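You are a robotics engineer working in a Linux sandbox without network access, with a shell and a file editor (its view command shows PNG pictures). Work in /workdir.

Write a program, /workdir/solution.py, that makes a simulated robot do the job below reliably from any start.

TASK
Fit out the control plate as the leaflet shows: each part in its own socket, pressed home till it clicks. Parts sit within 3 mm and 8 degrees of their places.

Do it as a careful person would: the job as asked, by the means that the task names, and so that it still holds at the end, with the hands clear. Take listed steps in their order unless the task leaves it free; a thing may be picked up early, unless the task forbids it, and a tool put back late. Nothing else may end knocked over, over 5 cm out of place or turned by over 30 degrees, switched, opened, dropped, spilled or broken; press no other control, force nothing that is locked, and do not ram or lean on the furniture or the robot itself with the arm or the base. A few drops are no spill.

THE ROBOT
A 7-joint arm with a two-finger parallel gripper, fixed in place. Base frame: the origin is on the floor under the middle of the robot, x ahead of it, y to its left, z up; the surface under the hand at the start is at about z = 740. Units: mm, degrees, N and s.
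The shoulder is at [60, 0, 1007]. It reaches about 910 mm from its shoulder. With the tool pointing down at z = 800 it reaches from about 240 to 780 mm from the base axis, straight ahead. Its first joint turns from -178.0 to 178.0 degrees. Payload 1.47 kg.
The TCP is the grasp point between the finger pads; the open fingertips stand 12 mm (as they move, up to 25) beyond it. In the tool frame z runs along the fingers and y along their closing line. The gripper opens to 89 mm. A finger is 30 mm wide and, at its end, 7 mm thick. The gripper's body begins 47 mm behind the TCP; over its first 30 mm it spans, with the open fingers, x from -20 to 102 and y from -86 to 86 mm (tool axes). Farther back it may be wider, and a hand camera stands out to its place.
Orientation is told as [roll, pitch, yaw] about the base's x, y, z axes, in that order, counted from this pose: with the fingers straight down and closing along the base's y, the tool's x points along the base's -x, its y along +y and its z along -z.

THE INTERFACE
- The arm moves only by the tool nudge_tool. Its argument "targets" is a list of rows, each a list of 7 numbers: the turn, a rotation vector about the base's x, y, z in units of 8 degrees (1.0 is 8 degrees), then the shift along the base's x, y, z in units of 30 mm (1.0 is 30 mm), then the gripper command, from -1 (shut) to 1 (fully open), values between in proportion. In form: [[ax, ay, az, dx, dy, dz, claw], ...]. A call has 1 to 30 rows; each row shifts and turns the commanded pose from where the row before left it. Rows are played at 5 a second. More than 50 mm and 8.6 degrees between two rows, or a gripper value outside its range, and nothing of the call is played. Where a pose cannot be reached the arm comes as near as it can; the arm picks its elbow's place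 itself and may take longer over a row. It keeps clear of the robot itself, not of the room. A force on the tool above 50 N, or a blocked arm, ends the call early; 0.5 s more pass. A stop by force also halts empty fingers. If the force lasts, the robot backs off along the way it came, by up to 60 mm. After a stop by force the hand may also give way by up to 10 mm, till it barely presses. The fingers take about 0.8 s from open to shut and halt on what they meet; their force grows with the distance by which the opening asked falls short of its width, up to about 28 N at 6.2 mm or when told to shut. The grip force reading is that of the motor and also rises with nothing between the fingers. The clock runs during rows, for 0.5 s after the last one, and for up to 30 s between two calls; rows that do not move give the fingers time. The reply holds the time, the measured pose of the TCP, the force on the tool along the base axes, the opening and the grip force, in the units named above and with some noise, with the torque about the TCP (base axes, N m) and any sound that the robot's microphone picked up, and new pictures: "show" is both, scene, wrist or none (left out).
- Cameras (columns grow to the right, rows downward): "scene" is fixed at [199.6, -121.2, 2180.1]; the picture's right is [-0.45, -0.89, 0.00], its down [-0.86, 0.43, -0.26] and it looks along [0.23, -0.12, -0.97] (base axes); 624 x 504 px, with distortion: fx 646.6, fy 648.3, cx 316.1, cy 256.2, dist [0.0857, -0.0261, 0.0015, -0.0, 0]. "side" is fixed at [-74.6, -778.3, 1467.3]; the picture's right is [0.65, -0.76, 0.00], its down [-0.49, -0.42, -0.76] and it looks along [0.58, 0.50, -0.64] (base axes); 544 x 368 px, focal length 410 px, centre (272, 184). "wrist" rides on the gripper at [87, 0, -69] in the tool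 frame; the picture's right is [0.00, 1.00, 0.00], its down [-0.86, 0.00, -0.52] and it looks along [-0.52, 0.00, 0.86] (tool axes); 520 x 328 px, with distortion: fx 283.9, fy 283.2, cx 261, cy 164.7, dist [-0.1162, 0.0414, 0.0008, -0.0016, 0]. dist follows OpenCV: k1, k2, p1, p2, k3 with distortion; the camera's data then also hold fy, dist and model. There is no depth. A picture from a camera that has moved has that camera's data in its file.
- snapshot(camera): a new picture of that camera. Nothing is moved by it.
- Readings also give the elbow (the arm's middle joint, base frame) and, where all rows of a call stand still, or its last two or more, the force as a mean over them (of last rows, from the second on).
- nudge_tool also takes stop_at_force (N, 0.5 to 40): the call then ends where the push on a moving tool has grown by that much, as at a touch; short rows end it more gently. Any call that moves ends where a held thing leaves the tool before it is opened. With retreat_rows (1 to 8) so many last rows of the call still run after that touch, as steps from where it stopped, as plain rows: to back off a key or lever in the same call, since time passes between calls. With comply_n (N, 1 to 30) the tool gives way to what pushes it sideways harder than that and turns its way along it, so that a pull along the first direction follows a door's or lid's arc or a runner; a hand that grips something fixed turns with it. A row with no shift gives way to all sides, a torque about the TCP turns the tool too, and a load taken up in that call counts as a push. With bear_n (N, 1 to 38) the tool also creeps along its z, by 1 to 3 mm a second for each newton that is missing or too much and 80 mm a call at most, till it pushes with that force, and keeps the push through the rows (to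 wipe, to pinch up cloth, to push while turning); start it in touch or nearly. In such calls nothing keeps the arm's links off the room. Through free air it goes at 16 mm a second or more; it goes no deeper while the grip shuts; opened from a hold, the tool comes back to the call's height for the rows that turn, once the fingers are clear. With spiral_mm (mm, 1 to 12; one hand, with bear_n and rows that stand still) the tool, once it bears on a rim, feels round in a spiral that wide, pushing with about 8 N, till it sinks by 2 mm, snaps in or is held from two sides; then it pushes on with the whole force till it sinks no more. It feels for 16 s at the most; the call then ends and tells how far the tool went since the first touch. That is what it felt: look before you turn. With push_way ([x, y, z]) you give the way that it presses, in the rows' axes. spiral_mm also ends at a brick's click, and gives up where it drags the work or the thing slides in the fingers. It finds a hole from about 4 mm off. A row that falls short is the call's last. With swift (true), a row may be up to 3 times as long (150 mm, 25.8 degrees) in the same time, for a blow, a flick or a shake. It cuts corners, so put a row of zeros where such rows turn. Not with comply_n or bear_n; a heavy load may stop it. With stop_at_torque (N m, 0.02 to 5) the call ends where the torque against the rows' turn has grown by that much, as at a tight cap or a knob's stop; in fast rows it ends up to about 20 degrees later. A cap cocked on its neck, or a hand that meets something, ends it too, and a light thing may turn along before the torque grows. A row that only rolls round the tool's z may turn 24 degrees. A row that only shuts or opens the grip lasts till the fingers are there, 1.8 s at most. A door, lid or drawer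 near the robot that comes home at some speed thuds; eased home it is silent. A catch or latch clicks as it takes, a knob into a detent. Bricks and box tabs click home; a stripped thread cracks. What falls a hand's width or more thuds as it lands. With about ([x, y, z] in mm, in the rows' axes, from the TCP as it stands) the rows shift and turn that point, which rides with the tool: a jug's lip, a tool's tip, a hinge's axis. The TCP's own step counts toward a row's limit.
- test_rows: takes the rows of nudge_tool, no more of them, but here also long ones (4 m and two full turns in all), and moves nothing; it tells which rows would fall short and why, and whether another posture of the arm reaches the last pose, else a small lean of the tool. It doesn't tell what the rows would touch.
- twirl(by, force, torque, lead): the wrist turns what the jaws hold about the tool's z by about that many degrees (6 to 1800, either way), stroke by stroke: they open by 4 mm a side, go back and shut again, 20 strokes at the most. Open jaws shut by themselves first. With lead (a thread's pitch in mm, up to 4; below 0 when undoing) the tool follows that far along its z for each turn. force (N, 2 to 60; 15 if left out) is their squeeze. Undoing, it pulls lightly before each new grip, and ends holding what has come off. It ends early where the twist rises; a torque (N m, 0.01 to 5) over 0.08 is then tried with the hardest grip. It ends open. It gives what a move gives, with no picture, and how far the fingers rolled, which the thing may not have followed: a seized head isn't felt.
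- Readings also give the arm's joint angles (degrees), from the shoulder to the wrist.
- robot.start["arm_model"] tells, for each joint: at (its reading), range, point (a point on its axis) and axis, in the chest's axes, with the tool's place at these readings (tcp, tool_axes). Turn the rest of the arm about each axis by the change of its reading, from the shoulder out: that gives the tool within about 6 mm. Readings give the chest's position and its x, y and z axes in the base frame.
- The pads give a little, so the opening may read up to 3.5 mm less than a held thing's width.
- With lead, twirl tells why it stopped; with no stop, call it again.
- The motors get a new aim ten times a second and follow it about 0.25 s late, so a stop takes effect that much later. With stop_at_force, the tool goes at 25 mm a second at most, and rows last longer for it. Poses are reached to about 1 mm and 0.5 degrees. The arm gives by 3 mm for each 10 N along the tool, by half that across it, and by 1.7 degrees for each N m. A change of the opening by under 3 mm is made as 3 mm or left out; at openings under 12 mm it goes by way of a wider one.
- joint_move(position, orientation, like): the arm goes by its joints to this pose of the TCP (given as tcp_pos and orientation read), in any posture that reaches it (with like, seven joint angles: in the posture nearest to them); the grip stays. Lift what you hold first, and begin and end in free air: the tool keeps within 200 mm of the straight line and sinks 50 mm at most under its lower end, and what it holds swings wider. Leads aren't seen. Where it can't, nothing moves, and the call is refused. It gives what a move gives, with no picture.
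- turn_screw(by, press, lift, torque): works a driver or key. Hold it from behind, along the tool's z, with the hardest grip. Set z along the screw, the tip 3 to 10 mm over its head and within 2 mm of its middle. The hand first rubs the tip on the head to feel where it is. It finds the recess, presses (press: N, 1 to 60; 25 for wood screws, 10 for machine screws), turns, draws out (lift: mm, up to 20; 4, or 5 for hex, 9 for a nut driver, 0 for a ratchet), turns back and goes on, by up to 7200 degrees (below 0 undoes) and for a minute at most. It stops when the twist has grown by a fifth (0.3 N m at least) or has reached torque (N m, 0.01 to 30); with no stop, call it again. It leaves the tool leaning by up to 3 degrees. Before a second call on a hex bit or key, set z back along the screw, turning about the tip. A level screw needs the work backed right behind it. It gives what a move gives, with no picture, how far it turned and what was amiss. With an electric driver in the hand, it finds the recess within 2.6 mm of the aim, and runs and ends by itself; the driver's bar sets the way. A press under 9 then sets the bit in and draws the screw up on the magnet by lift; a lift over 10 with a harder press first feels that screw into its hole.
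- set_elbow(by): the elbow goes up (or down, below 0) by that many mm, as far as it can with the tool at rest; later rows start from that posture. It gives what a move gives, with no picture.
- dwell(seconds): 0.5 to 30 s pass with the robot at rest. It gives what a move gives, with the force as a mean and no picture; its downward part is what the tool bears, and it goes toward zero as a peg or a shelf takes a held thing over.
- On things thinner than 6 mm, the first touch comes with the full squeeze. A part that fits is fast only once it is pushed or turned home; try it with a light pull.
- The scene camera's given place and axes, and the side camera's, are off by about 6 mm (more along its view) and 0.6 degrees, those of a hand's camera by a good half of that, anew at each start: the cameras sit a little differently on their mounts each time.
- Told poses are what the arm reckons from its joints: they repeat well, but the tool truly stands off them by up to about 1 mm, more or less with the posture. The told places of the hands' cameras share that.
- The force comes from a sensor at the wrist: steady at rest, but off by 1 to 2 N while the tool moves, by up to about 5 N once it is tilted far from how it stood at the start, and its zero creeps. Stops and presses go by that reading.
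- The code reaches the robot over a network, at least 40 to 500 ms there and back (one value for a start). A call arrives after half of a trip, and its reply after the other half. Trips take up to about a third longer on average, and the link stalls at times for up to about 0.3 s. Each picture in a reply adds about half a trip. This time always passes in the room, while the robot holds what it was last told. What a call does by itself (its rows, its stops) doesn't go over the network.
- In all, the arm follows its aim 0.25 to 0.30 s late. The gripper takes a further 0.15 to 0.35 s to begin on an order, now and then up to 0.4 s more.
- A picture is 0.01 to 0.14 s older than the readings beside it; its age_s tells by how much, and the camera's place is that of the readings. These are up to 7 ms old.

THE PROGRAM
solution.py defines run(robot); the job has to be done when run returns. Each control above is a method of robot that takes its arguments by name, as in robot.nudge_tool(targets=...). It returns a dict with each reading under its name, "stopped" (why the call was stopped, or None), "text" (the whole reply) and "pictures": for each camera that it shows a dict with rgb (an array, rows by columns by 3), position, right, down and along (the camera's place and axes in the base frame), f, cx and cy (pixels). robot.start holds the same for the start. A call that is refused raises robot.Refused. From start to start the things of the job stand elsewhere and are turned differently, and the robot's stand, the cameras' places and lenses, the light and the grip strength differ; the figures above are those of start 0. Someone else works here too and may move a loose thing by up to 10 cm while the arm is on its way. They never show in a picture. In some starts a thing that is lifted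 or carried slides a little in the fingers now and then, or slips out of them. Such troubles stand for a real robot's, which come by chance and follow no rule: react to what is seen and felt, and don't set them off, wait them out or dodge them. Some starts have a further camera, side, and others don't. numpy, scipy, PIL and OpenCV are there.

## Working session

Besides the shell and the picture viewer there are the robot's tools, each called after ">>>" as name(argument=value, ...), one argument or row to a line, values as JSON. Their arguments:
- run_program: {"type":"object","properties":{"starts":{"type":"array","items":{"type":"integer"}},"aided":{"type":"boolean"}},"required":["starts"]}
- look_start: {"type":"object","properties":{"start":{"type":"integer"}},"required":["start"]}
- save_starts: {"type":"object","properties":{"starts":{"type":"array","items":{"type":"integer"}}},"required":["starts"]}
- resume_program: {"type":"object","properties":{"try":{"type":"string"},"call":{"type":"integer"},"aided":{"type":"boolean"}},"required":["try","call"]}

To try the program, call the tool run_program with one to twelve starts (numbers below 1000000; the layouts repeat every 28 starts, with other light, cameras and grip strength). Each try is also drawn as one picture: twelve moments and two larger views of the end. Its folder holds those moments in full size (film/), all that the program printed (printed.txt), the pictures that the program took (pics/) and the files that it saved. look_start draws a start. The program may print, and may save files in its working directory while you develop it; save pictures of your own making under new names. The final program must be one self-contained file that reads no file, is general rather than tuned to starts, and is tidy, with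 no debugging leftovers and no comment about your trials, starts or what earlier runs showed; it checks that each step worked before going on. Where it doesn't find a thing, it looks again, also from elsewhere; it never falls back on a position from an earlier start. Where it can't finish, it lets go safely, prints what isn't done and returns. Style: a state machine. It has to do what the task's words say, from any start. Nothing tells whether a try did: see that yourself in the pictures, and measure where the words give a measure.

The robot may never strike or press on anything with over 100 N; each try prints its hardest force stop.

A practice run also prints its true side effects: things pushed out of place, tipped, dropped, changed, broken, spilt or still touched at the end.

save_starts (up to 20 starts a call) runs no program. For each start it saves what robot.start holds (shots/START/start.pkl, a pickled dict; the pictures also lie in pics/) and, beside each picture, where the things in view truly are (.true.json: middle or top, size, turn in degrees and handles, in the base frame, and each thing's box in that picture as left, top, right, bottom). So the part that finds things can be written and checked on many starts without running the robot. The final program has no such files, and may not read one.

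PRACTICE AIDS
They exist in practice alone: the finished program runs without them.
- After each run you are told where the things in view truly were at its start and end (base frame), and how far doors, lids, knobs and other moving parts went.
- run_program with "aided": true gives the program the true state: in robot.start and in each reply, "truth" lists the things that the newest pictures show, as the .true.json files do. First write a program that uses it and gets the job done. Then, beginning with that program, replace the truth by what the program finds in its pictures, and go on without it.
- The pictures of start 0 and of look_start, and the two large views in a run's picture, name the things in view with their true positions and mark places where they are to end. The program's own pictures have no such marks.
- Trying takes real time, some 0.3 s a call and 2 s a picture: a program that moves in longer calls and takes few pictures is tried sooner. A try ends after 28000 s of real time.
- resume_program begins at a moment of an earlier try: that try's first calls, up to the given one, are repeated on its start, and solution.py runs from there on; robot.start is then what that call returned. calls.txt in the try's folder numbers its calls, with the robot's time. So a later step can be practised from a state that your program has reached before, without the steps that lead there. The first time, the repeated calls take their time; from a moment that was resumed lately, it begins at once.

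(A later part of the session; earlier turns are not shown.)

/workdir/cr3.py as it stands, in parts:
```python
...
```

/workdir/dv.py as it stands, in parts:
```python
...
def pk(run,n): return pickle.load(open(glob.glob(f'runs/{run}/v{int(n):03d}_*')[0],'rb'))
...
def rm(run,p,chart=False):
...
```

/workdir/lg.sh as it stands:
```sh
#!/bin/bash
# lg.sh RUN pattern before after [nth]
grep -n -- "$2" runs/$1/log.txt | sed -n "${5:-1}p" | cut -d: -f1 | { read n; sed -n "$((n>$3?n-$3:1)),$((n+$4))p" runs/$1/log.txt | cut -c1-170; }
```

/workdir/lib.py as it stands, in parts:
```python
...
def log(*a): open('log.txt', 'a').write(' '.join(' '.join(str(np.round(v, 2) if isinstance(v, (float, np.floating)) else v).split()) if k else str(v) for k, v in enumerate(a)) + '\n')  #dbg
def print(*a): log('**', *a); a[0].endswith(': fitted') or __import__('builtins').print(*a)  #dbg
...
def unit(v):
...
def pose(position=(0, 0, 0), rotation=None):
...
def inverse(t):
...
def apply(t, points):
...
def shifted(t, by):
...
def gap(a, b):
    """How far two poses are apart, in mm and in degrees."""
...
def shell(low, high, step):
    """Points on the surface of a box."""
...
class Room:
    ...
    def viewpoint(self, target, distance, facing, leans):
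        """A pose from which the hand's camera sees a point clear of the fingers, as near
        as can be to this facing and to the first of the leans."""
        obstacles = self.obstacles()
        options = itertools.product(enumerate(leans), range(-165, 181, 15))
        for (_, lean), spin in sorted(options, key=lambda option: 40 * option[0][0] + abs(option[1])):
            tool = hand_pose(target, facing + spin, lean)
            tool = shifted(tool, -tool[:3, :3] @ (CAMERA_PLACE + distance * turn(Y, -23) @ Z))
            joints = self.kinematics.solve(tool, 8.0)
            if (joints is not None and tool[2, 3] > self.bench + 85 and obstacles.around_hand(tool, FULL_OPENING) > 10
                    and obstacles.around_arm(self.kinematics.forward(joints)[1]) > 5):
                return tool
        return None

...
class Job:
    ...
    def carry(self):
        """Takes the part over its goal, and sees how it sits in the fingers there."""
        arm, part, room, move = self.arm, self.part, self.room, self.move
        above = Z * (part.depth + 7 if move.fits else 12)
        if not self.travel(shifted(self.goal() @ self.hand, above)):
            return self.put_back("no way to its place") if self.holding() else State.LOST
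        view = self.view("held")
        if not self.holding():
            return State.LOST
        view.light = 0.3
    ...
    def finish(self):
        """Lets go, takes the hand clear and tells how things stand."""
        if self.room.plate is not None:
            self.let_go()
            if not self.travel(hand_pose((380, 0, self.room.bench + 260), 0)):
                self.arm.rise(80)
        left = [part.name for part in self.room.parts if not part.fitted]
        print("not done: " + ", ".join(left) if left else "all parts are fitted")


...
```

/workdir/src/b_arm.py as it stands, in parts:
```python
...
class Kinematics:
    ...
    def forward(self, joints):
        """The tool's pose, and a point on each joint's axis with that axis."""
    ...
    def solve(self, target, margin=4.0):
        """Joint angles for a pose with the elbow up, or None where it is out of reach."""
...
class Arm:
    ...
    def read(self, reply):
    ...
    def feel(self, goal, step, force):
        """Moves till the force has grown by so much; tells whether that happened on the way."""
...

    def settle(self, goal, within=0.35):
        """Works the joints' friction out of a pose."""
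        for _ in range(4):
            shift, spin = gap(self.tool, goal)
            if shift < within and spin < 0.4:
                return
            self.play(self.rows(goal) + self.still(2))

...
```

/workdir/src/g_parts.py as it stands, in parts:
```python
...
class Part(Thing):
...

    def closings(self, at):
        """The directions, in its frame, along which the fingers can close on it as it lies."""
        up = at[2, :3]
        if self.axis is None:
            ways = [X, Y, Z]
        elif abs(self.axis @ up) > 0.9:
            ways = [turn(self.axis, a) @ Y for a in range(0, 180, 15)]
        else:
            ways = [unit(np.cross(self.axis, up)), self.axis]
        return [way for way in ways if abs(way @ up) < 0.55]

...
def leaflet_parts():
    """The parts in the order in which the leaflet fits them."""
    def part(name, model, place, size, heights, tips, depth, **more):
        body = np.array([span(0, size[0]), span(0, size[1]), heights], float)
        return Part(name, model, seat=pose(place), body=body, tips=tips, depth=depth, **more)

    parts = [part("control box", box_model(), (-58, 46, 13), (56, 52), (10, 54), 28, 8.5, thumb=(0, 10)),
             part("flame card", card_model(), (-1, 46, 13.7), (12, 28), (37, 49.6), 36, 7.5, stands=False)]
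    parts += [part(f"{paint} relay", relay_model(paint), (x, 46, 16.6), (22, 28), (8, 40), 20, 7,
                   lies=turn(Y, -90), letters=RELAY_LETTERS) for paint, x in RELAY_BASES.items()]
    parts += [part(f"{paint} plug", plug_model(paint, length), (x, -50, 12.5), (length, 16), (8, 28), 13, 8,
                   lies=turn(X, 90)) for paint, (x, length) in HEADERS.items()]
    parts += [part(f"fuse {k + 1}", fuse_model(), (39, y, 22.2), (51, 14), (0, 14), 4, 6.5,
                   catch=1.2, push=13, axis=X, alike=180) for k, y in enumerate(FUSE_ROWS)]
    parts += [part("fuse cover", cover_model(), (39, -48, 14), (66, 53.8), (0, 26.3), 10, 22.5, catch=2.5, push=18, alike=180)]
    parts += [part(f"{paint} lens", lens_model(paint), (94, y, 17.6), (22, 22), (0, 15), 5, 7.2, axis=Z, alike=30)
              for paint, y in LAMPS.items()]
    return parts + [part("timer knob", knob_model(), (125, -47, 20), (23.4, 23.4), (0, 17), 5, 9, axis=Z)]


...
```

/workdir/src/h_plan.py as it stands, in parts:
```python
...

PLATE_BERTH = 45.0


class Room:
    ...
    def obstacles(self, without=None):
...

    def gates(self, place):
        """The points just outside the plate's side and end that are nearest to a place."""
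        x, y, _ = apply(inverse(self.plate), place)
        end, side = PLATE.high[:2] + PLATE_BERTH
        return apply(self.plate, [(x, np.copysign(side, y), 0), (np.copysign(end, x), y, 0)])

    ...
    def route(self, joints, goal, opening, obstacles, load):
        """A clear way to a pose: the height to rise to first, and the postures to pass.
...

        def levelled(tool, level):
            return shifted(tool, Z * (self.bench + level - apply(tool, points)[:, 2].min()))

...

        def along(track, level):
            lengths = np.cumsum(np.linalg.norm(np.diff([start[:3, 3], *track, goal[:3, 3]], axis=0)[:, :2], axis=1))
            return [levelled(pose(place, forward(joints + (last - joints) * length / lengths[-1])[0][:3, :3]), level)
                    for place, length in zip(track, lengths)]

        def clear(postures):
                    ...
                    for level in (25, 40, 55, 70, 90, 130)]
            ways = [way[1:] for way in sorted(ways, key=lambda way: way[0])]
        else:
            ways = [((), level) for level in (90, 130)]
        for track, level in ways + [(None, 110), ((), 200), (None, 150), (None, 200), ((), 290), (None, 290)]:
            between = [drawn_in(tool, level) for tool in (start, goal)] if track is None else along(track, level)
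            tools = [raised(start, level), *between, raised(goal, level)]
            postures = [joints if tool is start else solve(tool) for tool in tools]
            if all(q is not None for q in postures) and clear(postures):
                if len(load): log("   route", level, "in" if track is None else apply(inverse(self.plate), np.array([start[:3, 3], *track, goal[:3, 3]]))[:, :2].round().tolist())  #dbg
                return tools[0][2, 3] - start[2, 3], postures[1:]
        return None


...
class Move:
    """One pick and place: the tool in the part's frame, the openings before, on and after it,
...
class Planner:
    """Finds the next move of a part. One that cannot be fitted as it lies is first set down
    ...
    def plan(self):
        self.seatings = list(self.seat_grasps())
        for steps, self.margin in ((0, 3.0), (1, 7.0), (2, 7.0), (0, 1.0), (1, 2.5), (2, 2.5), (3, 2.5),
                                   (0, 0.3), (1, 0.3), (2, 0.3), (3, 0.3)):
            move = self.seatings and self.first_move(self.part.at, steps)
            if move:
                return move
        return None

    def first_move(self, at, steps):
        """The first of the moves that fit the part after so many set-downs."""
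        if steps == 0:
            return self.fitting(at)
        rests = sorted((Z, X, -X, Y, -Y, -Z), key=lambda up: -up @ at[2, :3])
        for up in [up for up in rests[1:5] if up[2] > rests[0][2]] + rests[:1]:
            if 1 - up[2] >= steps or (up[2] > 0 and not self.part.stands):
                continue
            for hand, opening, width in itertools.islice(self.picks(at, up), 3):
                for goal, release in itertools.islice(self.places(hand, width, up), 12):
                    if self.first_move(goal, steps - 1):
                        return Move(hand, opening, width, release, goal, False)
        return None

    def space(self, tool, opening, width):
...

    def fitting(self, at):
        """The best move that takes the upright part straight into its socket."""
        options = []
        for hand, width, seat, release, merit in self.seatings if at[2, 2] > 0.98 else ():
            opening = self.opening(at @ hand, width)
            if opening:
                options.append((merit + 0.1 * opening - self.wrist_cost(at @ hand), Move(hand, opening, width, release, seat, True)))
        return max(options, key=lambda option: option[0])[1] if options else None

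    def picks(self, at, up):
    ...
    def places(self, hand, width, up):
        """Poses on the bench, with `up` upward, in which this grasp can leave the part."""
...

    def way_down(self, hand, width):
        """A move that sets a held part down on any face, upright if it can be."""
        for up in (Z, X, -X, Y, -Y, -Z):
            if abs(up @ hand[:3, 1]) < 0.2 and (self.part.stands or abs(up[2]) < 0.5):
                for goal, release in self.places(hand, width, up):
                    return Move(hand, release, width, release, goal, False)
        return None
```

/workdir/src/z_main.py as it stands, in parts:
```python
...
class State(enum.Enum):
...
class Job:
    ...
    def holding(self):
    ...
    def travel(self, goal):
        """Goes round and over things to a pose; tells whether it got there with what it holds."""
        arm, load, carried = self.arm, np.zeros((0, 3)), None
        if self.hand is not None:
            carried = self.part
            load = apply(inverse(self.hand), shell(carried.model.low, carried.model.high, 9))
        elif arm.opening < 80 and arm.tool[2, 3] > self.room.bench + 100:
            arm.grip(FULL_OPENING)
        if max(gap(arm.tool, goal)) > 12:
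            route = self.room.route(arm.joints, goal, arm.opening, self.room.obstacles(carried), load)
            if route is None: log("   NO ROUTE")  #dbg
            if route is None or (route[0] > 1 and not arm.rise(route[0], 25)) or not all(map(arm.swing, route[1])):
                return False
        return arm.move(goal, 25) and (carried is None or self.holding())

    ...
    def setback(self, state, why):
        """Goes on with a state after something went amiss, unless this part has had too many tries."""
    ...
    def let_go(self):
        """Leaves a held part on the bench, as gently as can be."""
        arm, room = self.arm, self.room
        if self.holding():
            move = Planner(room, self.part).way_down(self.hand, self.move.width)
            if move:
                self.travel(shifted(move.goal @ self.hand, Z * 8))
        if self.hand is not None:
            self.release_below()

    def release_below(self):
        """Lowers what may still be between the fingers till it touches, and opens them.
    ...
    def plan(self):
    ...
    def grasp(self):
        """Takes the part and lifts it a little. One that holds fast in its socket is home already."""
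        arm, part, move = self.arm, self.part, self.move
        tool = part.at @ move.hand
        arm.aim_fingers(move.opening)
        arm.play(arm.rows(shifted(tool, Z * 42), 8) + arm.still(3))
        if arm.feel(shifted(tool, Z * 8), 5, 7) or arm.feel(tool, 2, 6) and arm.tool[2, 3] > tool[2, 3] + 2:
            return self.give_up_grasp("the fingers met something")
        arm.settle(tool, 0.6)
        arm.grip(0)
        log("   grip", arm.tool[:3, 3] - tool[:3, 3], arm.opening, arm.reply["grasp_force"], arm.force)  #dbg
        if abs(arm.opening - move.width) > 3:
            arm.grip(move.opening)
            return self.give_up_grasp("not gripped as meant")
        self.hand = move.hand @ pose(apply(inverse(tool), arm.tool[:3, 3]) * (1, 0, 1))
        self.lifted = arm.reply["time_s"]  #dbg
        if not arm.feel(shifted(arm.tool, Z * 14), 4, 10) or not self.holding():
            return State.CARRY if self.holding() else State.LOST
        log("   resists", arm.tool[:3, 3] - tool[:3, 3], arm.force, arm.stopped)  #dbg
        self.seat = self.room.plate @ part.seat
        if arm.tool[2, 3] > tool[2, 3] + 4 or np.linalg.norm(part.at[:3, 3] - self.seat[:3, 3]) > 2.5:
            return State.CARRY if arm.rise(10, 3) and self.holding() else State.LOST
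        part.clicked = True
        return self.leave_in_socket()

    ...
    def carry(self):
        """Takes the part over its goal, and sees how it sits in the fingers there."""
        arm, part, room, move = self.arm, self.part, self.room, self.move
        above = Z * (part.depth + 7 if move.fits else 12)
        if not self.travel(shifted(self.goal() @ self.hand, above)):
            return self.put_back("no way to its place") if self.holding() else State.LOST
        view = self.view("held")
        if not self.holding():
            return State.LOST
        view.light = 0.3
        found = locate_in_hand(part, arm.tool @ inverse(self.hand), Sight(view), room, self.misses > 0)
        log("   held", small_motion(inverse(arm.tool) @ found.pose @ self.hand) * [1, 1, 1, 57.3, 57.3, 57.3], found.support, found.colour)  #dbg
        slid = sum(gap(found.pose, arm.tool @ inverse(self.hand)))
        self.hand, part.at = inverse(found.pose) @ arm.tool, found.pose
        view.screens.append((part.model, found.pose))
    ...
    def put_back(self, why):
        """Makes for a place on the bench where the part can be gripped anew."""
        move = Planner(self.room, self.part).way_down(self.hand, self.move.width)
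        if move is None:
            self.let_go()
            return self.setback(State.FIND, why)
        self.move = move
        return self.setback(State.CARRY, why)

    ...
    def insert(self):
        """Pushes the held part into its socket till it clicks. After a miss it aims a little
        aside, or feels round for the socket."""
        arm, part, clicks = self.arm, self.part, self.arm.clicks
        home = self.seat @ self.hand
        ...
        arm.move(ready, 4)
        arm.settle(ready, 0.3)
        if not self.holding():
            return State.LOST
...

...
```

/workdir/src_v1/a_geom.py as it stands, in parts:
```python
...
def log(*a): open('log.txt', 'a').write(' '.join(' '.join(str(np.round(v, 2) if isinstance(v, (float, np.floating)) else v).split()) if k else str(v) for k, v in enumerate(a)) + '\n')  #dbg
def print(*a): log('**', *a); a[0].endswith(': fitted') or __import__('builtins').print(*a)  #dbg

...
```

```bash
cd /workdir && python3 - <<'E'
s=open('src/h_plan.py').read()
a=s.index('        def levelled(tool, level):'); b=s.index('        def along(track, level):')
s=s[:a]+'''        def level_of(tool):
            return apply(tool, points)[:, 2].min() - self.bench

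        def levelled(tool, level):
            return shifted(tool, Z * (level - level_of(tool)))

        def raised(tool, level):
            higher = (shifted(tool, Z * height) for height in np.arange(level - level_of(tool), 0, -15))
            return next((at for at in higher if solve(at) is not None), tool)

        def drawn_in(tool, level):
            out = tool[:3, 3] * (1, 1, 0)
            inward = unit(out) * (np.clip(np.linalg.norm(out), 380, 520) - np.linalg.norm(out))
            return levelled(shifted(tool, inward), max(level, level_of(tool)))

        def straightened(postures):
            """The same way with further postures, which keep the tool to straight lines and to its level."""
            passed = postures[:1]
            for a, b in itertools.pairwise(postures):
                ends = forward(a)[0], forward(b)[0]
                for share in np.linspace(0, 1, int(np.abs(b - a).max() / 22) + 2)[1:-1]:
                    place = (1 - share) * ends[0][:3, 3] + share * ends[1][:3, 3]
                    level = (1 - share) * level_of(ends[0]) + share * level_of(ends[1])
                    passed.append(solve(levelled(pose(place, forward(a + share * (b - a))[0][:3, :3]), level)))
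                passed.append(b)
            return [q for q in passed if q is not None]

'''+s[b:]
s=s.replace('''            if all(q is not None for q in postures) and clear(postures):
                if len(load): log("   route", level, "in" if track is None else apply(inverse(self.plate), np.array([start[:3, 3], *track, goal[:3, 3]]))[:, :2].round().tolist())  #dbg
                return tools[0][2, 3] - start[2, 3], postures[1:]
''','''            if all(q is not None for q in postures) and (clear(postures) or clear(postures := straightened(postures))):
                self.way = (level, len(postures), "in" if track is None else apply(inverse(self.plate), np.array([start[:3, 3], *track, goal[:3, 3]]))[:, :2].round().astype(int).tolist())  #dbg
                return tools[0][2, 3] - start[2, 3], postures[1:]
''')
s=s.replace('''            move = self.seatings and self.first_move(self.part.at, steps)
            if move:
                return move
        return None

    def first_move(self, at, steps):
        """The first of the moves that fit the part after so many set-downs."""
        if steps == 0:
            return self.fitting(at)
''','''            for move in itertools.islice(self.first_moves(self.part.at, steps) if self.seatings else (), 5):
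                if self.has_route(move):
                    return move
        return None

    def has_route(self, move):
        start = self.kinematics.solve(shifted(self.part.at @ move.hand, Z * LIFT))
        goal = self.room.over_goal(self.part, move) @ move.hand
        return start is not None and self.room.route(start, goal, move.width, self.obstacles, self.part.load(move.hand))

    def first_moves(self, at, steps):
        """The moves after which the part can be fitted with so many set-downs in all."""
        if steps == 0:
            yield from self.fittings(at)
            return
''')
s=s.replace('''                for goal, release in itertools.islice(self.places(hand, width, up), 12):
                    if self.first_move(goal, steps - 1):
                        return Move(hand, opening, width, release, goal, False)
        return None
''','''                moves = (Move(hand, opening, width, release, goal, False)
                         for goal, release in itertools.islice(self.places(hand, width, up), 12)
                         if any(self.first_moves(goal, steps - 1)))
                yield from itertools.islice(moves, 2)
''')
s=s.replace('''    def fitting(self, at):
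        """The best move that takes the upright part straight into its socket."""''','''    def fittings(self, at):
        """The moves that take the upright part straight into its socket, the best first."""''')
s=s.replace('''        return max(options, key=lambda option: option[0])[1] if options else None
''','''        return [move for _, move in sorted(options, key=lambda option: -option[0])]
''')
s=s.replace('''PLATE_BERTH = 45.0
''','''PLATE_BERTH = 45.0
LIFT = 14.0
''')
s=s.replace('''    def gates(self, place):''','''    def over_goal(self, part, move):
        """The part's pose where carrying it ends."""
        return shifted(self.plate @ move.goal, Z * (part.depth + 7)) if move.fits else shifted(move.goal, Z * 12)

    def gates(self, place):''')
open('src/h_plan.py','w').write(s)
s=open('src/g_parts.py').read()
s=s.replace('''    def closings(self, at):''','''    def load(self, hand):
        """Points all round it, in the frame of the tool that holds it."""
        return apply(inverse(hand), shell(self.model.low, self.model.high, 9))

    def closings(self, at):''')
s=s.replace("(23.4, 23.4)","(23.6, 23.6)")
open('src/g_parts.py','w').write(s)
s=open('src/z_main.py').read()
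s=s.replace('''            carried = self.part
            load = apply(inverse(self.hand), shell(carried.model.low, carried.model.high, 9))
''','''            carried, load = self.part, self.part.load(self.hand)
''')
s=s.replace('''            if route is None: log("   NO ROUTE")  #dbg
''','''            if route is None or carried: log("   route", self.room.way if route else "NO ROUTE")  #dbg
''')
s=s.replace('''        above = Z * (part.depth + 7 if move.fits else 12)
        if not self.travel(shifted(self.goal() @ self.hand, above)):
            return self.put_back("no way to its place") if self.holding() else State.LOST
''','''        if not self.travel(room.over_goal(part, move) @ self.hand):
            return self.put_back("no way to its place") if self.holding() else State.LOST
''')
s=s.replace("shifted(arm.tool, Z * 14), 4, 10)","shifted(arm.tool, Z * LIFT), 4, 10)")
s=s.replace('''        if arm.feel(shifted(tool, Z * 8), 5, 7) or arm.feel(tool, 2, 6) and arm.tool[2, 3] > tool[2, 3] + 2:
''','''        arm.feel(shifted(tool, Z * 8), 5, 7)
        if arm.feel(tool, 2, 6) and arm.tool[2, 3] > tool[2, 3] + 2:
''')
s=s.replace('''        """Makes for a place on the bench where the part can be gripped anew."""
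        move = Planner(self.room, self.part).way_down(self.hand, self.move.width)
        if move is None:
            self.let_go()
            return self.setback(State.FIND, why)
''','''        """Makes for a place on the bench where the part can be gripped anew."""
        move = Planner(self.room, self.part).way_down(self.arm.joints, self.hand, self.move.width)
        if move is None:
            self.release_below()
            return self.setback(State.FIND, why)
''')
s=s.replace('''            move = Planner(room, self.part).way_down(self.hand, self.move.width)
            if move:
                self.travel(shifted(move.goal @ self.hand, Z * 8))
''','''            move = Planner(room, self.part).way_down(arm.joints, self.hand, self.move.width)
            if move:
                self.travel(room.over_goal(self.part, move) @ self.hand)
''')
open('src/z_main.py','w').write(s)
s=open('src/h_plan.py').read()
a=s.index('    def way_down(')
s=s[:a]+'''    def way_down(self, joints, hand, width):
        """A move from a posture that sets the held part down on any face, upright if it can be."""
        for up in (Z, X, -X, Y, -Y, -Z):
            if abs(up @ hand[:3, 1]) < 0.2 and (self.part.stands or abs(up[2]) < 0.5):
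                for goal, release in itertools.islice(self.places(hand, width, up), 5):
                    move = Move(hand, release, width, release, goal, False)
                    if self.has_route(joints, move):
                        return move
        return None
'''
s=s.replace('''                if self.has_route(move):
                    return move
        return None

    def has_route(self, move):
        start = self.kinematics.solve(shifted(self.part.at @ move.hand, Z * LIFT))
        goal = self.room.over_goal(self.part, move) @ move.hand
        return start is not None and self.room.route(start, goal, move.width, self.obstacles, self.part.load(move.hand))
''','''                if self.has_route(self.kinematics.solve(shifted(self.part.at @ move.hand, Z * LIFT)), move):
                    return move
        return None

    def has_route(self, joints, move):
        goal = self.room.over_goal(self.part, move) @ move.hand
        return joints is not None and self.room.route(joints, goal, move.width, self.obstacles, self.part.load(move.hand))
''')
open('src/h_plan.py','w').write(s)
s=open('src/b_arm.py').read()
s=s.replace('''        for _ in range(4):
            shift, spin = gap(self.tool, goal)
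            if shift < within and spin < 0.4:
                return
''','''        for _ in range(4):
            off = (goal[:3, 3] - self.tool[:3, 3]) * (1, 1, 0.4)
            if np.linalg.norm(off) < within and gap(self.tool, goal)[1] < 0.6:
                return
''').replace("def settle(self, goal, within=0.35):","def settle(self, goal, within):")
open('src/b_arm.py','w').write(s)
s=open('src/z_main.py').read()
s=s.replace("arm.settle(ready, 0.3)","arm.settle(ready, 0.45)")
open('src/z_main.py','w').write(s)
E
python3 build.py
cat > tp2.py <<'E'
# tp2.py RUN:N ... : plan all remaining parts from a saved state, with routes
from dv import *
for a in sys.argv[1:]:
    run,n=a.split(':'); p=pk(run,n); room,_=rm(run,p,True); K=room.kinematics; out=[]; worst=0; t0=time.time(); q=p['q']
    lean=lambda T:int(round(np.degrees(np.arctan2(T[2,0],-T[2,2]))))
    for part in room.parts:
        if part.fitted: continue
        if part.at is None: out.append('?'); continue
        seq=''
        for k in range(4):
            t1=time.time(); m=Planner(room,part).plan(); worst=max(worst,time.time()-t1)
            if m is None: seq+='FAIL'; break
            way=room.way
            if room.route(q,shifted(part.at@m.hand,Z*50),88.8,room.obstacles(),np.zeros((0,3))) is None: seq+='NOROUTE'
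            seq+=('F'+(str(lean(part.at@m.hand)) if lean(part.at@m.hand) else '') if m.fits else f'{lean(part.at@m.hand)}>{lean(m.goal@m.hand)}')+f'({way[0]},{way[1]})'
            part.at=room.plate@m.goal if m.fits else m.goal; q=K.solve(shifted(part.at@m.hand,Z*50))
            if m.fits: break
        part.at=room.plate@part.seat; part.fitted=True; out.append(seq)
    print(a,' '.join(out),'| %.0fs %.1f'%(time.time()-t0,worst),flush=True)
E
timeout 500 python3 tp2.py 013_start16:15 013_start5:15 013_start2:15 013_start22:15
```

```text
013_start16:15 F(70,3) F(90,2) 0>0(25,2)60>-30(25,9)F(55,3) 60>-30(40,8)F(40,2) 20>20(25,2)60>-30(40,4)F(55,3) -30>60(25,8)F(40,3) 60>-30(25,9)F(25,4) 0>0(25,2)55>-35(25,8)F(40,4) F(55,3) F(40,4) 5>5(25,3)F(55,3) F(90,2) F(55,3) F(90,7) | 9s 1.0
013_start5:15 F(70,2) F(90,3) 60>-30(55,9)F(55,2) -30>60(25,8)F(55,2) 60>-30(25,8)F(55,2) 0>0(70,2)60>-30(25,9)F(40,2) 60>-30(40,7)F(70,2) -30>60(25,9)F(70,2) F(90,2) F(40,2) F(55,3) F(110,4) F(40,3) F(70,2) | 8s 0.8
013_start2:15 F(40,4) F(55,3) 60>-30(25,9)F(40,2) 0>0(110,4)55>-35(25,7)F(40,2) 0>0(40,10)55>-35(25,7)F(55,3) -30>60(25,7)F(40,4) 0>0(25,2)60>-30(25,9)F(40,4) -30>60(25,8)F(90,2) F(55,4) F(25,2) F(70,2) 30>30(25,3)F(70,2) F(40,2) F(40,5) | 9s 1.3
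013_start22:15 F(70,3) F(90,2) 60>-30(25,8)F(40,8) 60>-30(25,9)F(55,4) 60>-30(25,9)F(40,2) -5>-5(40,4)60>-30(25,8)F(40,3) 0>0(40,4)-30>60(40,8)F(40,9) -30>60(90,6)F(70,2) F(55,2) F(55,2) F(55,3) F(40,3) F(55,3) F(55,7) | 9s 1.0
```

```bash
cd /workdir && for s in 22 2; do ./lg.sh 013_start$s "fuse 2: stayed" 6 9 | grep -v "^   v "; done; ./lg.sh 013_start16 "white plug: stayed" 9 9 | grep -v "^   v "; ./lg.sh 013_start2 "white plug: not where" 4 8; grep -h "inspect " runs/013_start{2,22,16}/log.txt | grep -v "   v" | awk '{n=NF; h=$(n-3); l=$(n-2); s=$(n-1); if (h>0.7||h<-0.7||l>2||s<0.6) print}'
```

```text
   held [ 0.08 0.14 -0.57 0.02 0.25 0.08] 0.68 0.37
   plate [-0.14 0.26 0.3 ] 0.09 0.73 1622
995 #584 INSERT fuse 2
   ready [-0.53 1.03 9.08] aim [-0.3 0.05 0. ]
   pushed [0.27 0.43 4.88] [0.4 0. 0. ] 0
** fuse 2: stayed on the rim of its socket
1007 #592 CARRY fuse 2
   held [ 0.01 0.05 -0.01 0.02 0.13 -0.12] 0.69 0.36
   plate [ 0.18 -0.2 0.28] 0.06 0.72 1583
1010 #594 INSERT fuse 2
   ready [-0.52 -0.8 8.9 ] aim [-0.3 -0.65 -0. ]
   ~ 1015.4 snap stopped in row 15: the force on the tool changed by as much [500.5 -78.4 791.2]
   pushed [-0.02 -0.6 0.4 ] [-0.1 -0.2 -0.2] 1
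1020 #599 CHECK fuse 2
   held [-0.08 -0.26 0.14 0.06 -0.39 0.84] 0.63 0.8
   plate [0.16 0.35 0.17] 0.11 0.73 1522
985 #590 INSERT fuse 2
   ready [-0.73 0.83 8.91] aim [-0.25 0.17 0. ]
   pushed [0.87 0.23 2.61] [-0.4 2. 1.9] 0
** fuse 2: stayed on the rim of its socket
998 #598 CARRY fuse 2
   held [-0.24 -0.01 0.4 0.01 -0.14 0.36] 0.63 0.81
   plate [ 0.05 -0.01 0.09] 0.09 0.74 1522
1000 #600 INSERT fuse 2
   ready [-1.27 0.66 9.48] aim [-0.94 0.27 0. ]
   ~ 1011.6 snap stopped in row 17: the force on the tool changed by as much [ 432.8 -256.2 791.1]
   pushed [-0.07 0.26 -0.72] [-0.1 1.4 2.1] 1
1016 #609 CHECK fuse 2
897 #457 CARRY white plug
   route 40 [[-282.0, -154.0], [-185.0, -130.0], [-20.0, -130.0], [-20.0, -50.0]]
   HOP OFF [ 13.37 3.5 0. 140.37 -0.09 36.18 59.04] [ 22.4 3.6 -9. 140.4 1.3 36.1 58. ]
   held [ 0.83 0.3 2.15 0.18 -0.07 -0.1 ] 0.53 0.25
   plate [-0.05 -0.02 0.14] 0.1 0.68 1257
908 #463 INSERT white plug
   ready [-0.15 0.36 10.74] aim [-0.3 0.04 0. ]
   pushed [0.85 0.36 9.04] [-0.6 -0.7 0.8] 0
** white plug: stayed on the rim of its socket
922 #471 CARRY white plug
   held [-0.5 -0.09 0.71 -0.33 -0.58 0.09] 0.52 0.26
   plate [0.01 0.03 0.17] 0.09 0.68 1244
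925 #473 INSERT white plug
   ready [-0.77 -0.2 10.3 ] aim [-0.94 -0.23 0. ]
   ~ 932.5 snap  [540.1 -69.7 794.7]
   pushed [ 0.03 -0.4 0.5 ] [-4.4 0.6 19.3] 1
941 #480 CHECK white plug
796 #472 CHOOSE brown plug
796 #472 FIND white plug
   v 84 find
   found [-4.96 1.5 -0.02] 37.49 up [ 0. 1. -0.] 0.25 0.84 rival -1.09 key 
** white plug: not where it was
801 #476 SEARCH white plug
   v 85 search
   v 86 search
   found [-5.61 1.48 -0.01] 38.61 up [0. 1. 0.] 0.24 0.95 rival -0.23 key 
   found [180.03 127.04 0.12] 179.98 up [ 0. 1. -0.] 0.66 0.93 rival -0.18 key 
812 #482 FIND white plug
   v 87 find
   found [ 0.42 -0.11 0.24] 1.56 up [ 0. 1. -0.] 0.68 0.98 rival -0.24 key 
   inspect flame card 0.25 0.04 0.57 0.42
   inspect flame card 0.15 0.06 0.58 0.38
```

```bash
cd /workdir && python3 - <<'E'
s=open('src/a_geom.py').read()
s=s.replace('''a[0].endswith(': fitted') or __import__('builtins').print(*a)''','''a[0].startswith(('not done', 'all parts')) and __import__('builtins').print(*a)''')
open('src/a_geom.py','w').write(s)
E
python3 build.py; cat > sm.py <<'E'
# sm.py RUNPREFIX : setbacks per try
import sys,glob,re,itertools
for d in sorted(glob.glob(f'/workdir/runs/{sys.argv[1]}*'),key=lambda d:int(d.split('start')[1])):
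    L=open(d+'/log.txt').read().split('\n'); out=[]; v=0
    for l in L:
        if l.startswith('   v '): v=int(l.split()[1])
        if l.startswith('** ') and not l.endswith(': fitted') and 'all parts' not in l: out.append((l[3:],v))
    print(d.split('/')[-1][4:]+':','; '.join(f'{k}@{g[0][1]}'+(f' x{len(g)}' if len(g)>1 else '') for k,g in ((k,list(g)) for k,g in itertools.groupby(out,key=lambda o:o[0]))).replace(' of its socket','').replace(' of the fingers','').replace(' in the fingers',''), '| presses',sum(' PRESS ' in l for l in L))
E
```

```text
(no output)
```

>>> run_program(
  starts=[3,4,5,6,7,8,9,11],
  aided=true,
)

```text
start 3: the program ran to its end; ended at 1394 s after 736 calls; force stops 0; side effects: none; picture: runs/014_start3/film.png
truly, at the start (base frame, mm): control plate middle [645.0, -38.0, 762.0], turned 95.0 degrees; control box middle [470.0, -105.0, 767.0], turned 38.0 degrees; orange relay middle [505.0, -229.0, 751.0], turned -82.0 degrees; blue relay middle [449.0, -384.0, 751.0], turned 171.0 degrees; yellow relay middle [395.0, -503.0, 751.0], turned -35.0 degrees; flame card middle [585.0, 192.0, 770.0], turned -90.0 degrees; green terminal plug middle [739.0, 225.0, 748.0], turned 93.0 degrees; brown terminal plug middle [469.0, -9.0, 748.0], turned -58.0 degrees; white terminal plug middle [505.0, 77.0, 748.0], turned -140.0 degrees; ceramic fuse middle [399.0, -219.0, 747.0], turned -83.0 degrees; ceramic fuse middle [708.0, -236.0, 747.0], turned 113.0 degrees; fuse cover middle [640.0, -441.0, 753.0], turned -23.0 degrees; red lamp lens middle [695.0, -359.0, 749.0], turned -56.0 degrees; green lamp lens middle [421.0, 327.0, 749.0], turned 147.0 degrees; timer knob middle [499.0, 134.0, 749.0],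 turned 139.0 degrees; plug block middle [585.0, 225.0, 746.0], turned -90.0 degrees
truly, at the end (base frame, mm): control plate middle [645.0, -38.0, 762.0], turned 95.0 degrees; control box middle [603.0, -99.0, 780.0], turned 95.0 degrees; orange relay middle [596.0, -4.0, 777.0], turned 95.0 degrees; blue relay middle [592.0, 37.0, 777.0], turned 95.0 degrees; yellow relay middle [589.0, 78.0, 777.0], turned 95.0 degrees; flame card middle [585.0, 192.0, 770.0], turned -90.0 degrees; green terminal plug middle [739.0, 225.0, 748.0], turned 93.0 degrees; brown terminal plug middle [469.0, -9.0, 748.0], turned -58.0 degrees; white terminal plug middle [505.0, 77.0, 748.0], turned -140.0 degrees; ceramic fuse middle [399.0, -219.0, 747.0], turned -83.0 degrees; ceramic fuse middle [708.0, -236.0, 747.0], turned 113.0 degrees; fuse cover middle [640.0, -441.0, 753.0], turned -23.0 degrees; red lamp lens middle [695.0, -359.0, 749.0], turned -56.0 degrees; green lamp lens middle [421.0, 327.0, 749.0], turned 147.0 degrees; timer knob middle [499.0, 134.0, 749.0], turned 139.0 degrees; plug block middle [585.0, 225.0, 746.0], turned -90.0 degrees
not done: flame card, green plug, brown plug, white plug, fuse 1, fuse 2, fuse cover, red lens, green lens, timer knob

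start 4: the program ran to its end; ended at 1517 s after 819 calls; force stops 0; side effects: none; picture: runs/014_start4/film.png
truly, at the start (base frame, mm): control plate middle [590.0, -140.0, 762.0], turned -90.0 degrees; control box middle [409.0, -62.0, 767.0], turned 90.0 degrees; orange relay middle [372.0, -214.0, 751.0], turned 55.0 degrees; blue relay middle [732.0, -283.0, 751.0], turned 66.0 degrees; yellow relay middle [406.0, -592.0, 751.0], turned 80.0 degrees; flame card middle [464.0, 164.0, 770.0], turned -115.0 degrees; green terminal plug middle [726.0, 149.0, 748.0], turned -165.0 degrees; brown terminal plug middle [741.0, 30.0, 748.0], turned 71.0 degrees; white terminal plug middle [648.0, 290.0, 748.0], turned 103.0 degrees; ceramic fuse middle [404.0, -346.0, 747.0], turned 95.0 degrees; ceramic fuse middle [722.0, -196.0, 747.0], turned 54.0 degrees; fuse cover middle [724.0, -439.0, 753.0], turned 137.0 degrees; red lamp lens middle [437.0, -415.0, 749.0], turned -30.0 degrees; green lamp lens middle [403.0, 24.0, 749.0], turned 14.0 degrees; timer knob middle [719.0, -131.0, 749.0], turned 127.0 degrees; plug block middle [478.0, 194.0, 746.0], turned -115.0 degrees
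truly, at the end (base frame, mm): control plate middle [590.0, -140.0, 762.0], turned -90.0 degrees; control box middle [636.0, -82.0, 781.0], turned -90.0 degrees; orange relay middle [636.0, -178.0, 777.0], turned -90.0 degrees; blue relay middle [636.0, -219.0, 777.0], turned -90.0 degrees; yellow relay middle [636.0, -260.0, 777.0], turned -90.0 degrees; flame card middle [636.0, -139.0, 779.0], turned -90.0 degrees; green terminal plug middle [540.0, -32.0, 767.0], turned -90.0 degrees; brown terminal plug middle [540.0, -82.0, 767.0], turned -90.0 degrees; white terminal plug middle [540.0, -120.0, 767.0], turned -90.0 degrees; ceramic fuse middle [555.0, -178.0, 769.0], turned 90.0 degrees; ceramic fuse middle [530.0, -179.0, 771.0], turned -90.0 degrees; fuse cover middle [542.0, -179.0, 769.0], turned 90.0 degrees; red lamp lens middle [562.0, -234.0, 768.0], turned -60.0 degrees; green lamp lens middle [524.0, -234.0, 768.0], turned -72.0 degrees; timer knob middle [543.0, -265.0, 769.0], turned -88.0 degrees; plug block middle [478.0, 194.0, 746.0], turned -115.0 degrees
all parts are fitted

start 5: the program ran to its end; ended at 1331 s after 667 calls; force stops 0; side effects: none; picture: runs/014_start5/film.png
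truly, at the start (base frame, mm): control plate middle [536.0, 206.0, 762.0], turned -91.0 degrees; control box middle [334.0, 293.0, 767.0], turned -84.0 degrees; orange relay middle [380.0, -122.0, 751.0], turned 121.0 degrees; blue relay middle [482.0, -99.0, 751.0], turned -175.0 degrees; yellow relay middle [527.0, -228.0, 751.0], turned 27.0 degrees; flame card middle [477.0, 514.0, 770.0], turned -93.0 degrees; green terminal plug middle [672.0, 305.0, 748.0], turned 149.0 degrees; brown terminal plug middle [591.0, 579.0, 748.0], turned 11.0 degrees; white terminal plug middle [541.0, 403.0, 748.0], turned -155.0 degrees; ceramic fuse middle [331.0, 172.0, 747.0], turned -20.0 degrees; ceramic fuse middle [655.0, 38.0, 747.0], turned -75.0 degrees; fuse cover middle [426.0, -28.0, 753.0], turned 103.0 degrees; red lamp lens middle [761.0, -119.0, 749.0], turned 33.0 degrees; green lamp lens middle [336.0, 424.0, 749.0], turned 151.0 degrees; timer knob middle [669.0, 230.0, 749.0], turned -134.0 degrees; fuse cradle middle [560.0, 5.0, 744.0], turned -90.0 degrees
truly, at the end (base frame, mm): control plate middle [536.0, 206.0, 762.0], turned -91.0 degrees; control box middle [584.0, 263.0, 781.0], turned -91.0 degrees; orange relay middle [581.0, 167.0, 777.0], turned -91.0 degrees; blue relay middle [580.0, 126.0, 777.0], turned -91.0 degrees; yellow relay middle [579.0, 85.0, 777.0], turned -91.0 degrees; flame card middle [583.0, 206.0, 779.0], turned -91.0 degrees; green terminal plug middle [489.0, 316.0, 767.0], turned -91.0 degrees; brown terminal plug middle [488.0, 266.0, 767.0], turned -92.0 degrees; white terminal plug middle [487.0, 228.0, 767.0], turned -91.0 degrees; ceramic fuse middle [475.0, 169.0, 769.0], turned 89.0 degrees; ceramic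 fuse middle [500.0, 168.0, 769.0], turned 89.0 degrees; fuse cover middle [487.0, 169.0, 769.0], turned -91.0 degrees; red lamp lens middle [506.0, 113.0, 768.0], turned -132.0 degrees; green lamp lens middle [468.0, 114.0, 768.0], turned 174.0 degrees; timer knob middle [486.0, 83.0, 769.0], turned -94.0 degrees; fuse cradle middle [560.0, 5.0, 744.0], turned -90.0 degrees
all parts are fitted

start 6: the program ran to its end; ended at 1234 s after 814 calls; force stops 0; side effects: none; picture: runs/014_start6/film.png
truly, at the start (base frame, mm): control plate middle [613.0, 181.0, 762.0], turned 96.0 degrees; control box middle [395.0, 211.0, 767.0], turned -129.0 degrees; orange relay middle [434.0, 38.0, 751.0], turned 23.0 degrees; blue relay middle [480.0, -110.0, 751.0], turned 68.0 degrees; yellow relay middle [429.0, 127.0, 751.0], turned 77.0 degrees; flame card middle [615.0, 486.0, 770.0], turned -96.0 degrees; green terminal plug middle [628.0, 377.0, 748.0], turned 44.0 degrees; brown terminal plug middle [377.0, 427.0, 748.0], turned 167.0 degrees; white terminal plug middle [539.0, 403.0, 748.0], turned 2.0 degrees; ceramic fuse middle [514.0, -22.0, 747.0], turned 171.0 degrees; ceramic fuse middle [743.0, 44.0, 747.0], turned 99.0 degrees; fuse cover middle [464.0, -281.0, 753.0], turned -146.0 degrees; red lamp lens middle [712.0, -125.0, 749.0], turned -111.0 degrees; green lamp lens middle [751.0, 162.0, 749.0], turned -26.0 degrees; timer knob middle [493.0, 430.0, 749.0], turned 78.0 degrees; fuse cradle middle [610.0, -45.0, 744.0], turned -90.0 degrees
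truly, at the end (base frame, mm): control plate middle [611.0, 182.0, 762.0], turned 97.0 degrees; control box middle [572.0, 119.0, 781.0], turned 97.0 degrees; orange relay middle [561.0, 214.0, 777.0], turned 97.0 degrees; blue relay middle [556.0, 255.0, 777.0], turned 97.0 degrees; yellow relay middle [552.0, 296.0, 777.0], turned 97.0 degrees; flame card middle [566.0, 176.0, 779.0], turned 97.0 degrees; green terminal plug middle [673.0, 81.0, 767.0], turned 97.0 degrees; brown terminal plug middle [667.0, 130.0, 767.0], turned 97.0 degrees; white terminal plug middle [663.0, 168.0, 767.0], turned 97.0 degrees; ceramic fuse middle [667.0, 227.0, 770.0], turned -83.0 degrees; ceramic fuse middle [642.0, 225.0, 769.0], turned 97.0 degrees; fuse cover middle [654.0, 226.0, 769.0], turned -83.0 degrees; red lamp lens middle [628.0, 278.0, 768.0], turned 7.0 degrees; green lamp lens middle [666.0, 283.0, 768.0], turned -4.0 degrees; timer knob middle [643.0, 311.0, 769.0], turned 93.0 degrees; fuse cradle middle [610.0, -45.0, 744.0], turned -90.0 degrees
all parts are fitted

start 7: the program ran to its end; ended at 1446 s after 755 calls; force stops 0; side effects: none; picture: runs/014_start7/film.png
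truly, at the start (base frame, mm): control plate middle [430.0, 76.0, 762.0], turned -175.0 degrees; control box middle [685.0, 200.0, 767.0], turned 169.0 degrees; orange relay middle [723.0, -168.0, 751.0], turned 123.0 degrees; blue relay middle [610.0, -347.0, 751.0], turned -156.0 degrees; yellow relay middle [544.0, -260.0, 751.0], turned 24.0 degrees; flame card middle [566.0, 378.0, 770.0], turned -60.0 degrees; green terminal plug middle [626.0, 314.0, 748.0], turned 125.0 degrees; brown terminal plug middle [757.0, 263.0, 748.0], turned -2.0 degrees; white terminal plug middle [449.0, 262.0, 748.0], turned 55.0 degrees; ceramic fuse middle [428.0, -104.0, 747.0], turned -118.0 degrees; ceramic fuse middle [539.0, -174.0, 747.0], turned -108.0 degrees; fuse cover middle [741.0, -86.0, 753.0], turned 63.0 degrees; red lamp lens middle [515.0, -325.0, 749.0], turned -11.0 degrees; green lamp lens middle [627.0, 56.0, 749.0], turned -63.0 degrees; timer knob middle [753.0, 86.0, 749.0], turned 139.0 degrees; fuse cradle middle [610.0, -145.0, 744.0], turned -90.0 degrees
truly, at the end (base frame, mm): control plate middle [430.0, 76.0, 762.0], turned -175.0 degrees; control box middle [491.0, 35.0, 780.0], turned -175.0 degrees; orange relay middle [396.0, 27.0, 777.0], turned -175.0 degrees; blue relay middle [355.0, 24.0, 777.0], turned -175.0 degrees; yellow relay middle [314.0, 20.0, 777.0], turned -175.0 degrees; flame card middle [434.0, 31.0, 779.0], turned -175.0 degrees; green terminal plug middle [533.0, 135.0, 767.0], turned -175.0 degrees; brown terminal plug middle [484.0, 131.0, 767.0], turned -175.0 degrees; white terminal plug middle [446.0, 128.0, 767.0], turned -175.0 degrees; ceramic fuse middle [385.0, 133.0, 769.0], turned -175.0 degrees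; ceramic fuse middle [388.0, 108.0, 769.0], turned 5.0 degrees; fuse cover middle [387.0, 121.0, 769.0], turned -175.0 degrees; red lamp lens middle [334.0, 96.0, 768.0], turned 37.0 degrees; green lamp lens middle [330.0, 134.0, 768.0], turned -52.0 degrees; timer knob middle [301.0, 112.0, 769.0], turned -177.0 degrees; fuse cradle middle [610.0, -145.0, 744.0], turned -90.0 degrees
all parts are fitted

start 8: the program ran to its end; ended at 1584 s after 891 calls; force stops 0; side effects: none; picture: runs/014_start8/film.png
truly, at the start (base frame, mm): control plate middle [576.0, -240.0, 762.0], turned -98.0 degrees; control box middle [486.0, -36.0, 767.0], turned -45.0 degrees; orange relay middle [371.0, -562.0, 751.0], turned 134.0 degrees; blue relay middle [277.0, -402.0, 751.0], turned 162.0 degrees; yellow relay middle [402.0, -382.0, 751.0], turned -30.0 degrees; flame card middle [535.0, 42.0, 770.0], turned -90.0 degrees; green terminal plug middle [475.0, 177.0, 748.0], turned -30.0 degrees; brown terminal plug middle [612.0, -34.0, 748.0], turned 88.0 degrees; white terminal plug middle [438.0, -112.0, 748.0], turned 139.0 degrees; ceramic fuse middle [438.0, -479.0, 747.0], turned -121.0 degrees; ceramic fuse middle [706.0, -454.0, 747.0], turned 125.0 degrees; fuse cover middle [565.0, -687.0, 753.0], turned 52.0 degrees; red lamp lens middle [375.0, -233.0, 749.0], turned -176.0 degrees; green lamp lens middle [757.0, -12.0, 749.0], turned 163.0 degrees; timer knob middle [305.0, -55.0, 749.0], turned -170.0 degrees; fuse cradle middle [560.0, -445.0, 744.0], turned -90.0 degrees
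truly, at the end (base frame, mm): control plate middle [576.0, -239.0, 762.0], turned -98.0 degrees; control box middle [630.0, -188.0, 780.0], turned -98.0 degrees; orange relay middle [616.0, -283.0, 777.0], turned -98.0 degrees; blue relay middle [610.0, -324.0, 777.0], turned -98.0 degrees; yellow relay middle [604.0, -365.0, 777.0], turned -98.0 degrees; flame card middle [622.0, -245.0, 779.0], turned -98.0 degrees; green terminal plug middle [541.0, -126.0, 767.0], turned -98.0 degrees; brown terminal plug middle [534.0, -175.0, 767.0], turned -98.0 degrees; white terminal plug middle [529.0, -213.0, 767.0], turned -98.0 degrees; ceramic fuse middle [535.0, -273.0, 769.0], turned -98.0 degrees; ceramic fuse middle [706.0, -454.0, 747.0], turned 125.0 degrees; fuse cover middle [565.0, -687.0, 753.0], turned 52.0 degrees; red lamp lens middle [535.0, -329.0, 768.0], turned 134.0 degrees; green lamp lens middle [497.0, -323.0, 768.0], turned 54.0 degrees; timer knob middle [512.0, -357.0, 769.0], turned -96.0 degrees; plug block middle [535.0, 75.0, 746.0], turned -90.0 degrees
not done: fuse 2, fuse cover

start 9: the program ran to its end; ended at 1128 s after 695 calls; force stops 0; side effects: none; picture: runs/014_start9/film.png
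truly, at the start (base frame, mm): control plate middle [440.0, -249.0, 762.0], turned -149.0 degrees; control box middle [628.0, -35.0, 767.0], turned -67.0 degrees; orange relay middle [379.0, -605.0, 751.0], turned 56.0 degrees; blue relay middle [652.0, -364.0, 751.0], turned 16.0 degrees; yellow relay middle [722.0, -215.0, 751.0], turned 101.0 degrees; flame card middle [544.0, 59.0, 770.0], turned -103.0 degrees; green terminal plug middle [689.0, 150.0, 748.0], turned -145.0 degrees; brown terminal plug middle [723.0, -47.0, 748.0], turned 155.0 degrees; white terminal plug middle [469.0, 142.0, 748.0], turned -37.0 degrees; ceramic fuse middle [737.0, -272.0, 747.0], turned 25.0 degrees; ceramic fuse middle [646.0, -294.0, 747.0], turned 145.0 degrees; fuse cover middle [525.0, -488.0, 753.0], turned -92.0 degrees; red lamp lens middle [368.0, -432.0, 749.0], turned -116.0 degrees; green lamp lens middle [650.0, -227.0, 749.0], turned -130.0 degrees; timer knob middle [653.0, -125.0, 749.0], turned -63.0 degrees; fuse cradle middle [610.0, -445.0, 744.0], turned -90.0 degrees
truly, at the end (base frame, mm): control plate middle [440.0, -249.0, 762.0], turned -149.0 degrees; control box middle [514.0, -258.0, 780.0], turned -149.0 degrees; orange relay middle [432.0, -308.0, 777.0], turned -149.0 degrees; blue relay middle [397.0, -329.0, 777.0], turned -149.0 degrees; yellow relay middle [722.0, -215.0, 751.0], turned 101.0 degrees; flame card middle [465.0, -288.0, 779.0], turned -149.0 degrees; green terminal plug middle [507.0, -150.0, 767.0], turned -149.0 degrees; brown terminal plug middle [464.0, -176.0, 767.0], turned -149.0 degrees; white terminal plug middle [431.0, -196.0, 767.0], turned -149.0 degrees; ceramic fuse middle [388.0, -239.0, 769.0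], turned -149.0 degrees; ceramic fuse middle [376.0, -217.0, 769.0], turned -149.0 degrees; fuse cover middle [382.0, -228.0, 769.0], turned 32.0 degrees; red lamp lens middle [345.0, -274.0, 768.0], turned -19.0 degrees; green lamp lens middle [326.0, -241.0, 768.0], turned -86.0 degrees; timer knob middle [309.0, -274.0, 769.0], turned -150.0 degrees; plug block middle [552.0, 91.0, 746.0], turned -103.0 degrees
not done: yellow relay

start 11: the program ran to its end; ended at 1291 s after 797 calls; force stops 0; side effects: none; picture: runs/014_start11/film.png
truly, at the start (base frame, mm): control plate middle [425.0, -174.0, 762.0], turned 169.0 degrees; control box middle [316.0, 153.0, 767.0], turned 40.0 degrees; orange relay middle [692.0, -421.0, 751.0], turned 113.0 degrees; blue relay middle [657.0, -354.0, 751.0], turned -95.0 degrees; yellow relay middle [469.0, -342.0, 751.0], turned 141.0 degrees; flame card middle [560.0, 143.0, 770.0], turned -71.0 degrees; green terminal plug middle [637.0, -142.0, 748.0], turned -102.0 degrees; brown terminal plug middle [360.0, -3.0, 748.0], turned 132.0 degrees; white terminal plug middle [663.0, 52.0, 748.0], turned 4.0 degrees; ceramic fuse middle [309.0, -327.0, 747.0], turned -146.0 degrees; ceramic fuse middle [464.0, -444.0, 747.0], turned 172.0 degrees; fuse cover middle [550.0, -522.0, 753.0], turned -132.0 degrees; red lamp lens middle [644.0, -468.0, 749.0], turned 14.0 degrees; green lamp lens middle [582.0, -31.0, 749.0], turned -161.0 degrees; timer knob middle [723.0, -203.0, 749.0], turned -47.0 degrees; fuse cradle middle [560.0, -395.0, 744.0], turned -90.0 degrees
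truly, at the end (base frame, mm): control plate middle [425.0, -174.0, 762.0], turned 169.0 degrees; control box middle [473.0, -230.0, 781.0], turned 169.0 degrees; orange relay middle [379.0, -212.0, 777.0], turned 169.0 degrees; blue relay middle [339.0, -204.0, 777.0], turned 169.0 degrees; yellow relay middle [298.0, -197.0, 777.0], turned 169.0 degrees; flame card middle [417.0, -219.0, 779.0], turned 169.0 degrees; green terminal plug middle [541.0, -145.0, 767.0], turned 169.0 degrees; brown terminal plug middle [491.0, -136.0, 767.0], turned 169.0 degrees; white terminal plug middle [454.0, -128.0, 767.0], turned 169.0 degrees; ceramic fuse middle [398.0, -107.0, 770.0], turned 169.0 degrees; ceramic fuse middle [393.0, -132.0, 769.0], turned 169.0 degrees; fuse cover middle [395.0, -119.0, 769.0], turned -11.0 degrees; red lamp lens middle [338.0, -129.0, 768.0], turned 1.0 degrees; green lamp lens middle [345.0, -91.0, 768.0], turned -177.0 degrees; timer knob middle [311.0, -104.0, 769.0], turned 171.0 degrees; plug block middle [549.0, 175.0, 746.0], turned -71.0 degrees
all parts are fitted
```

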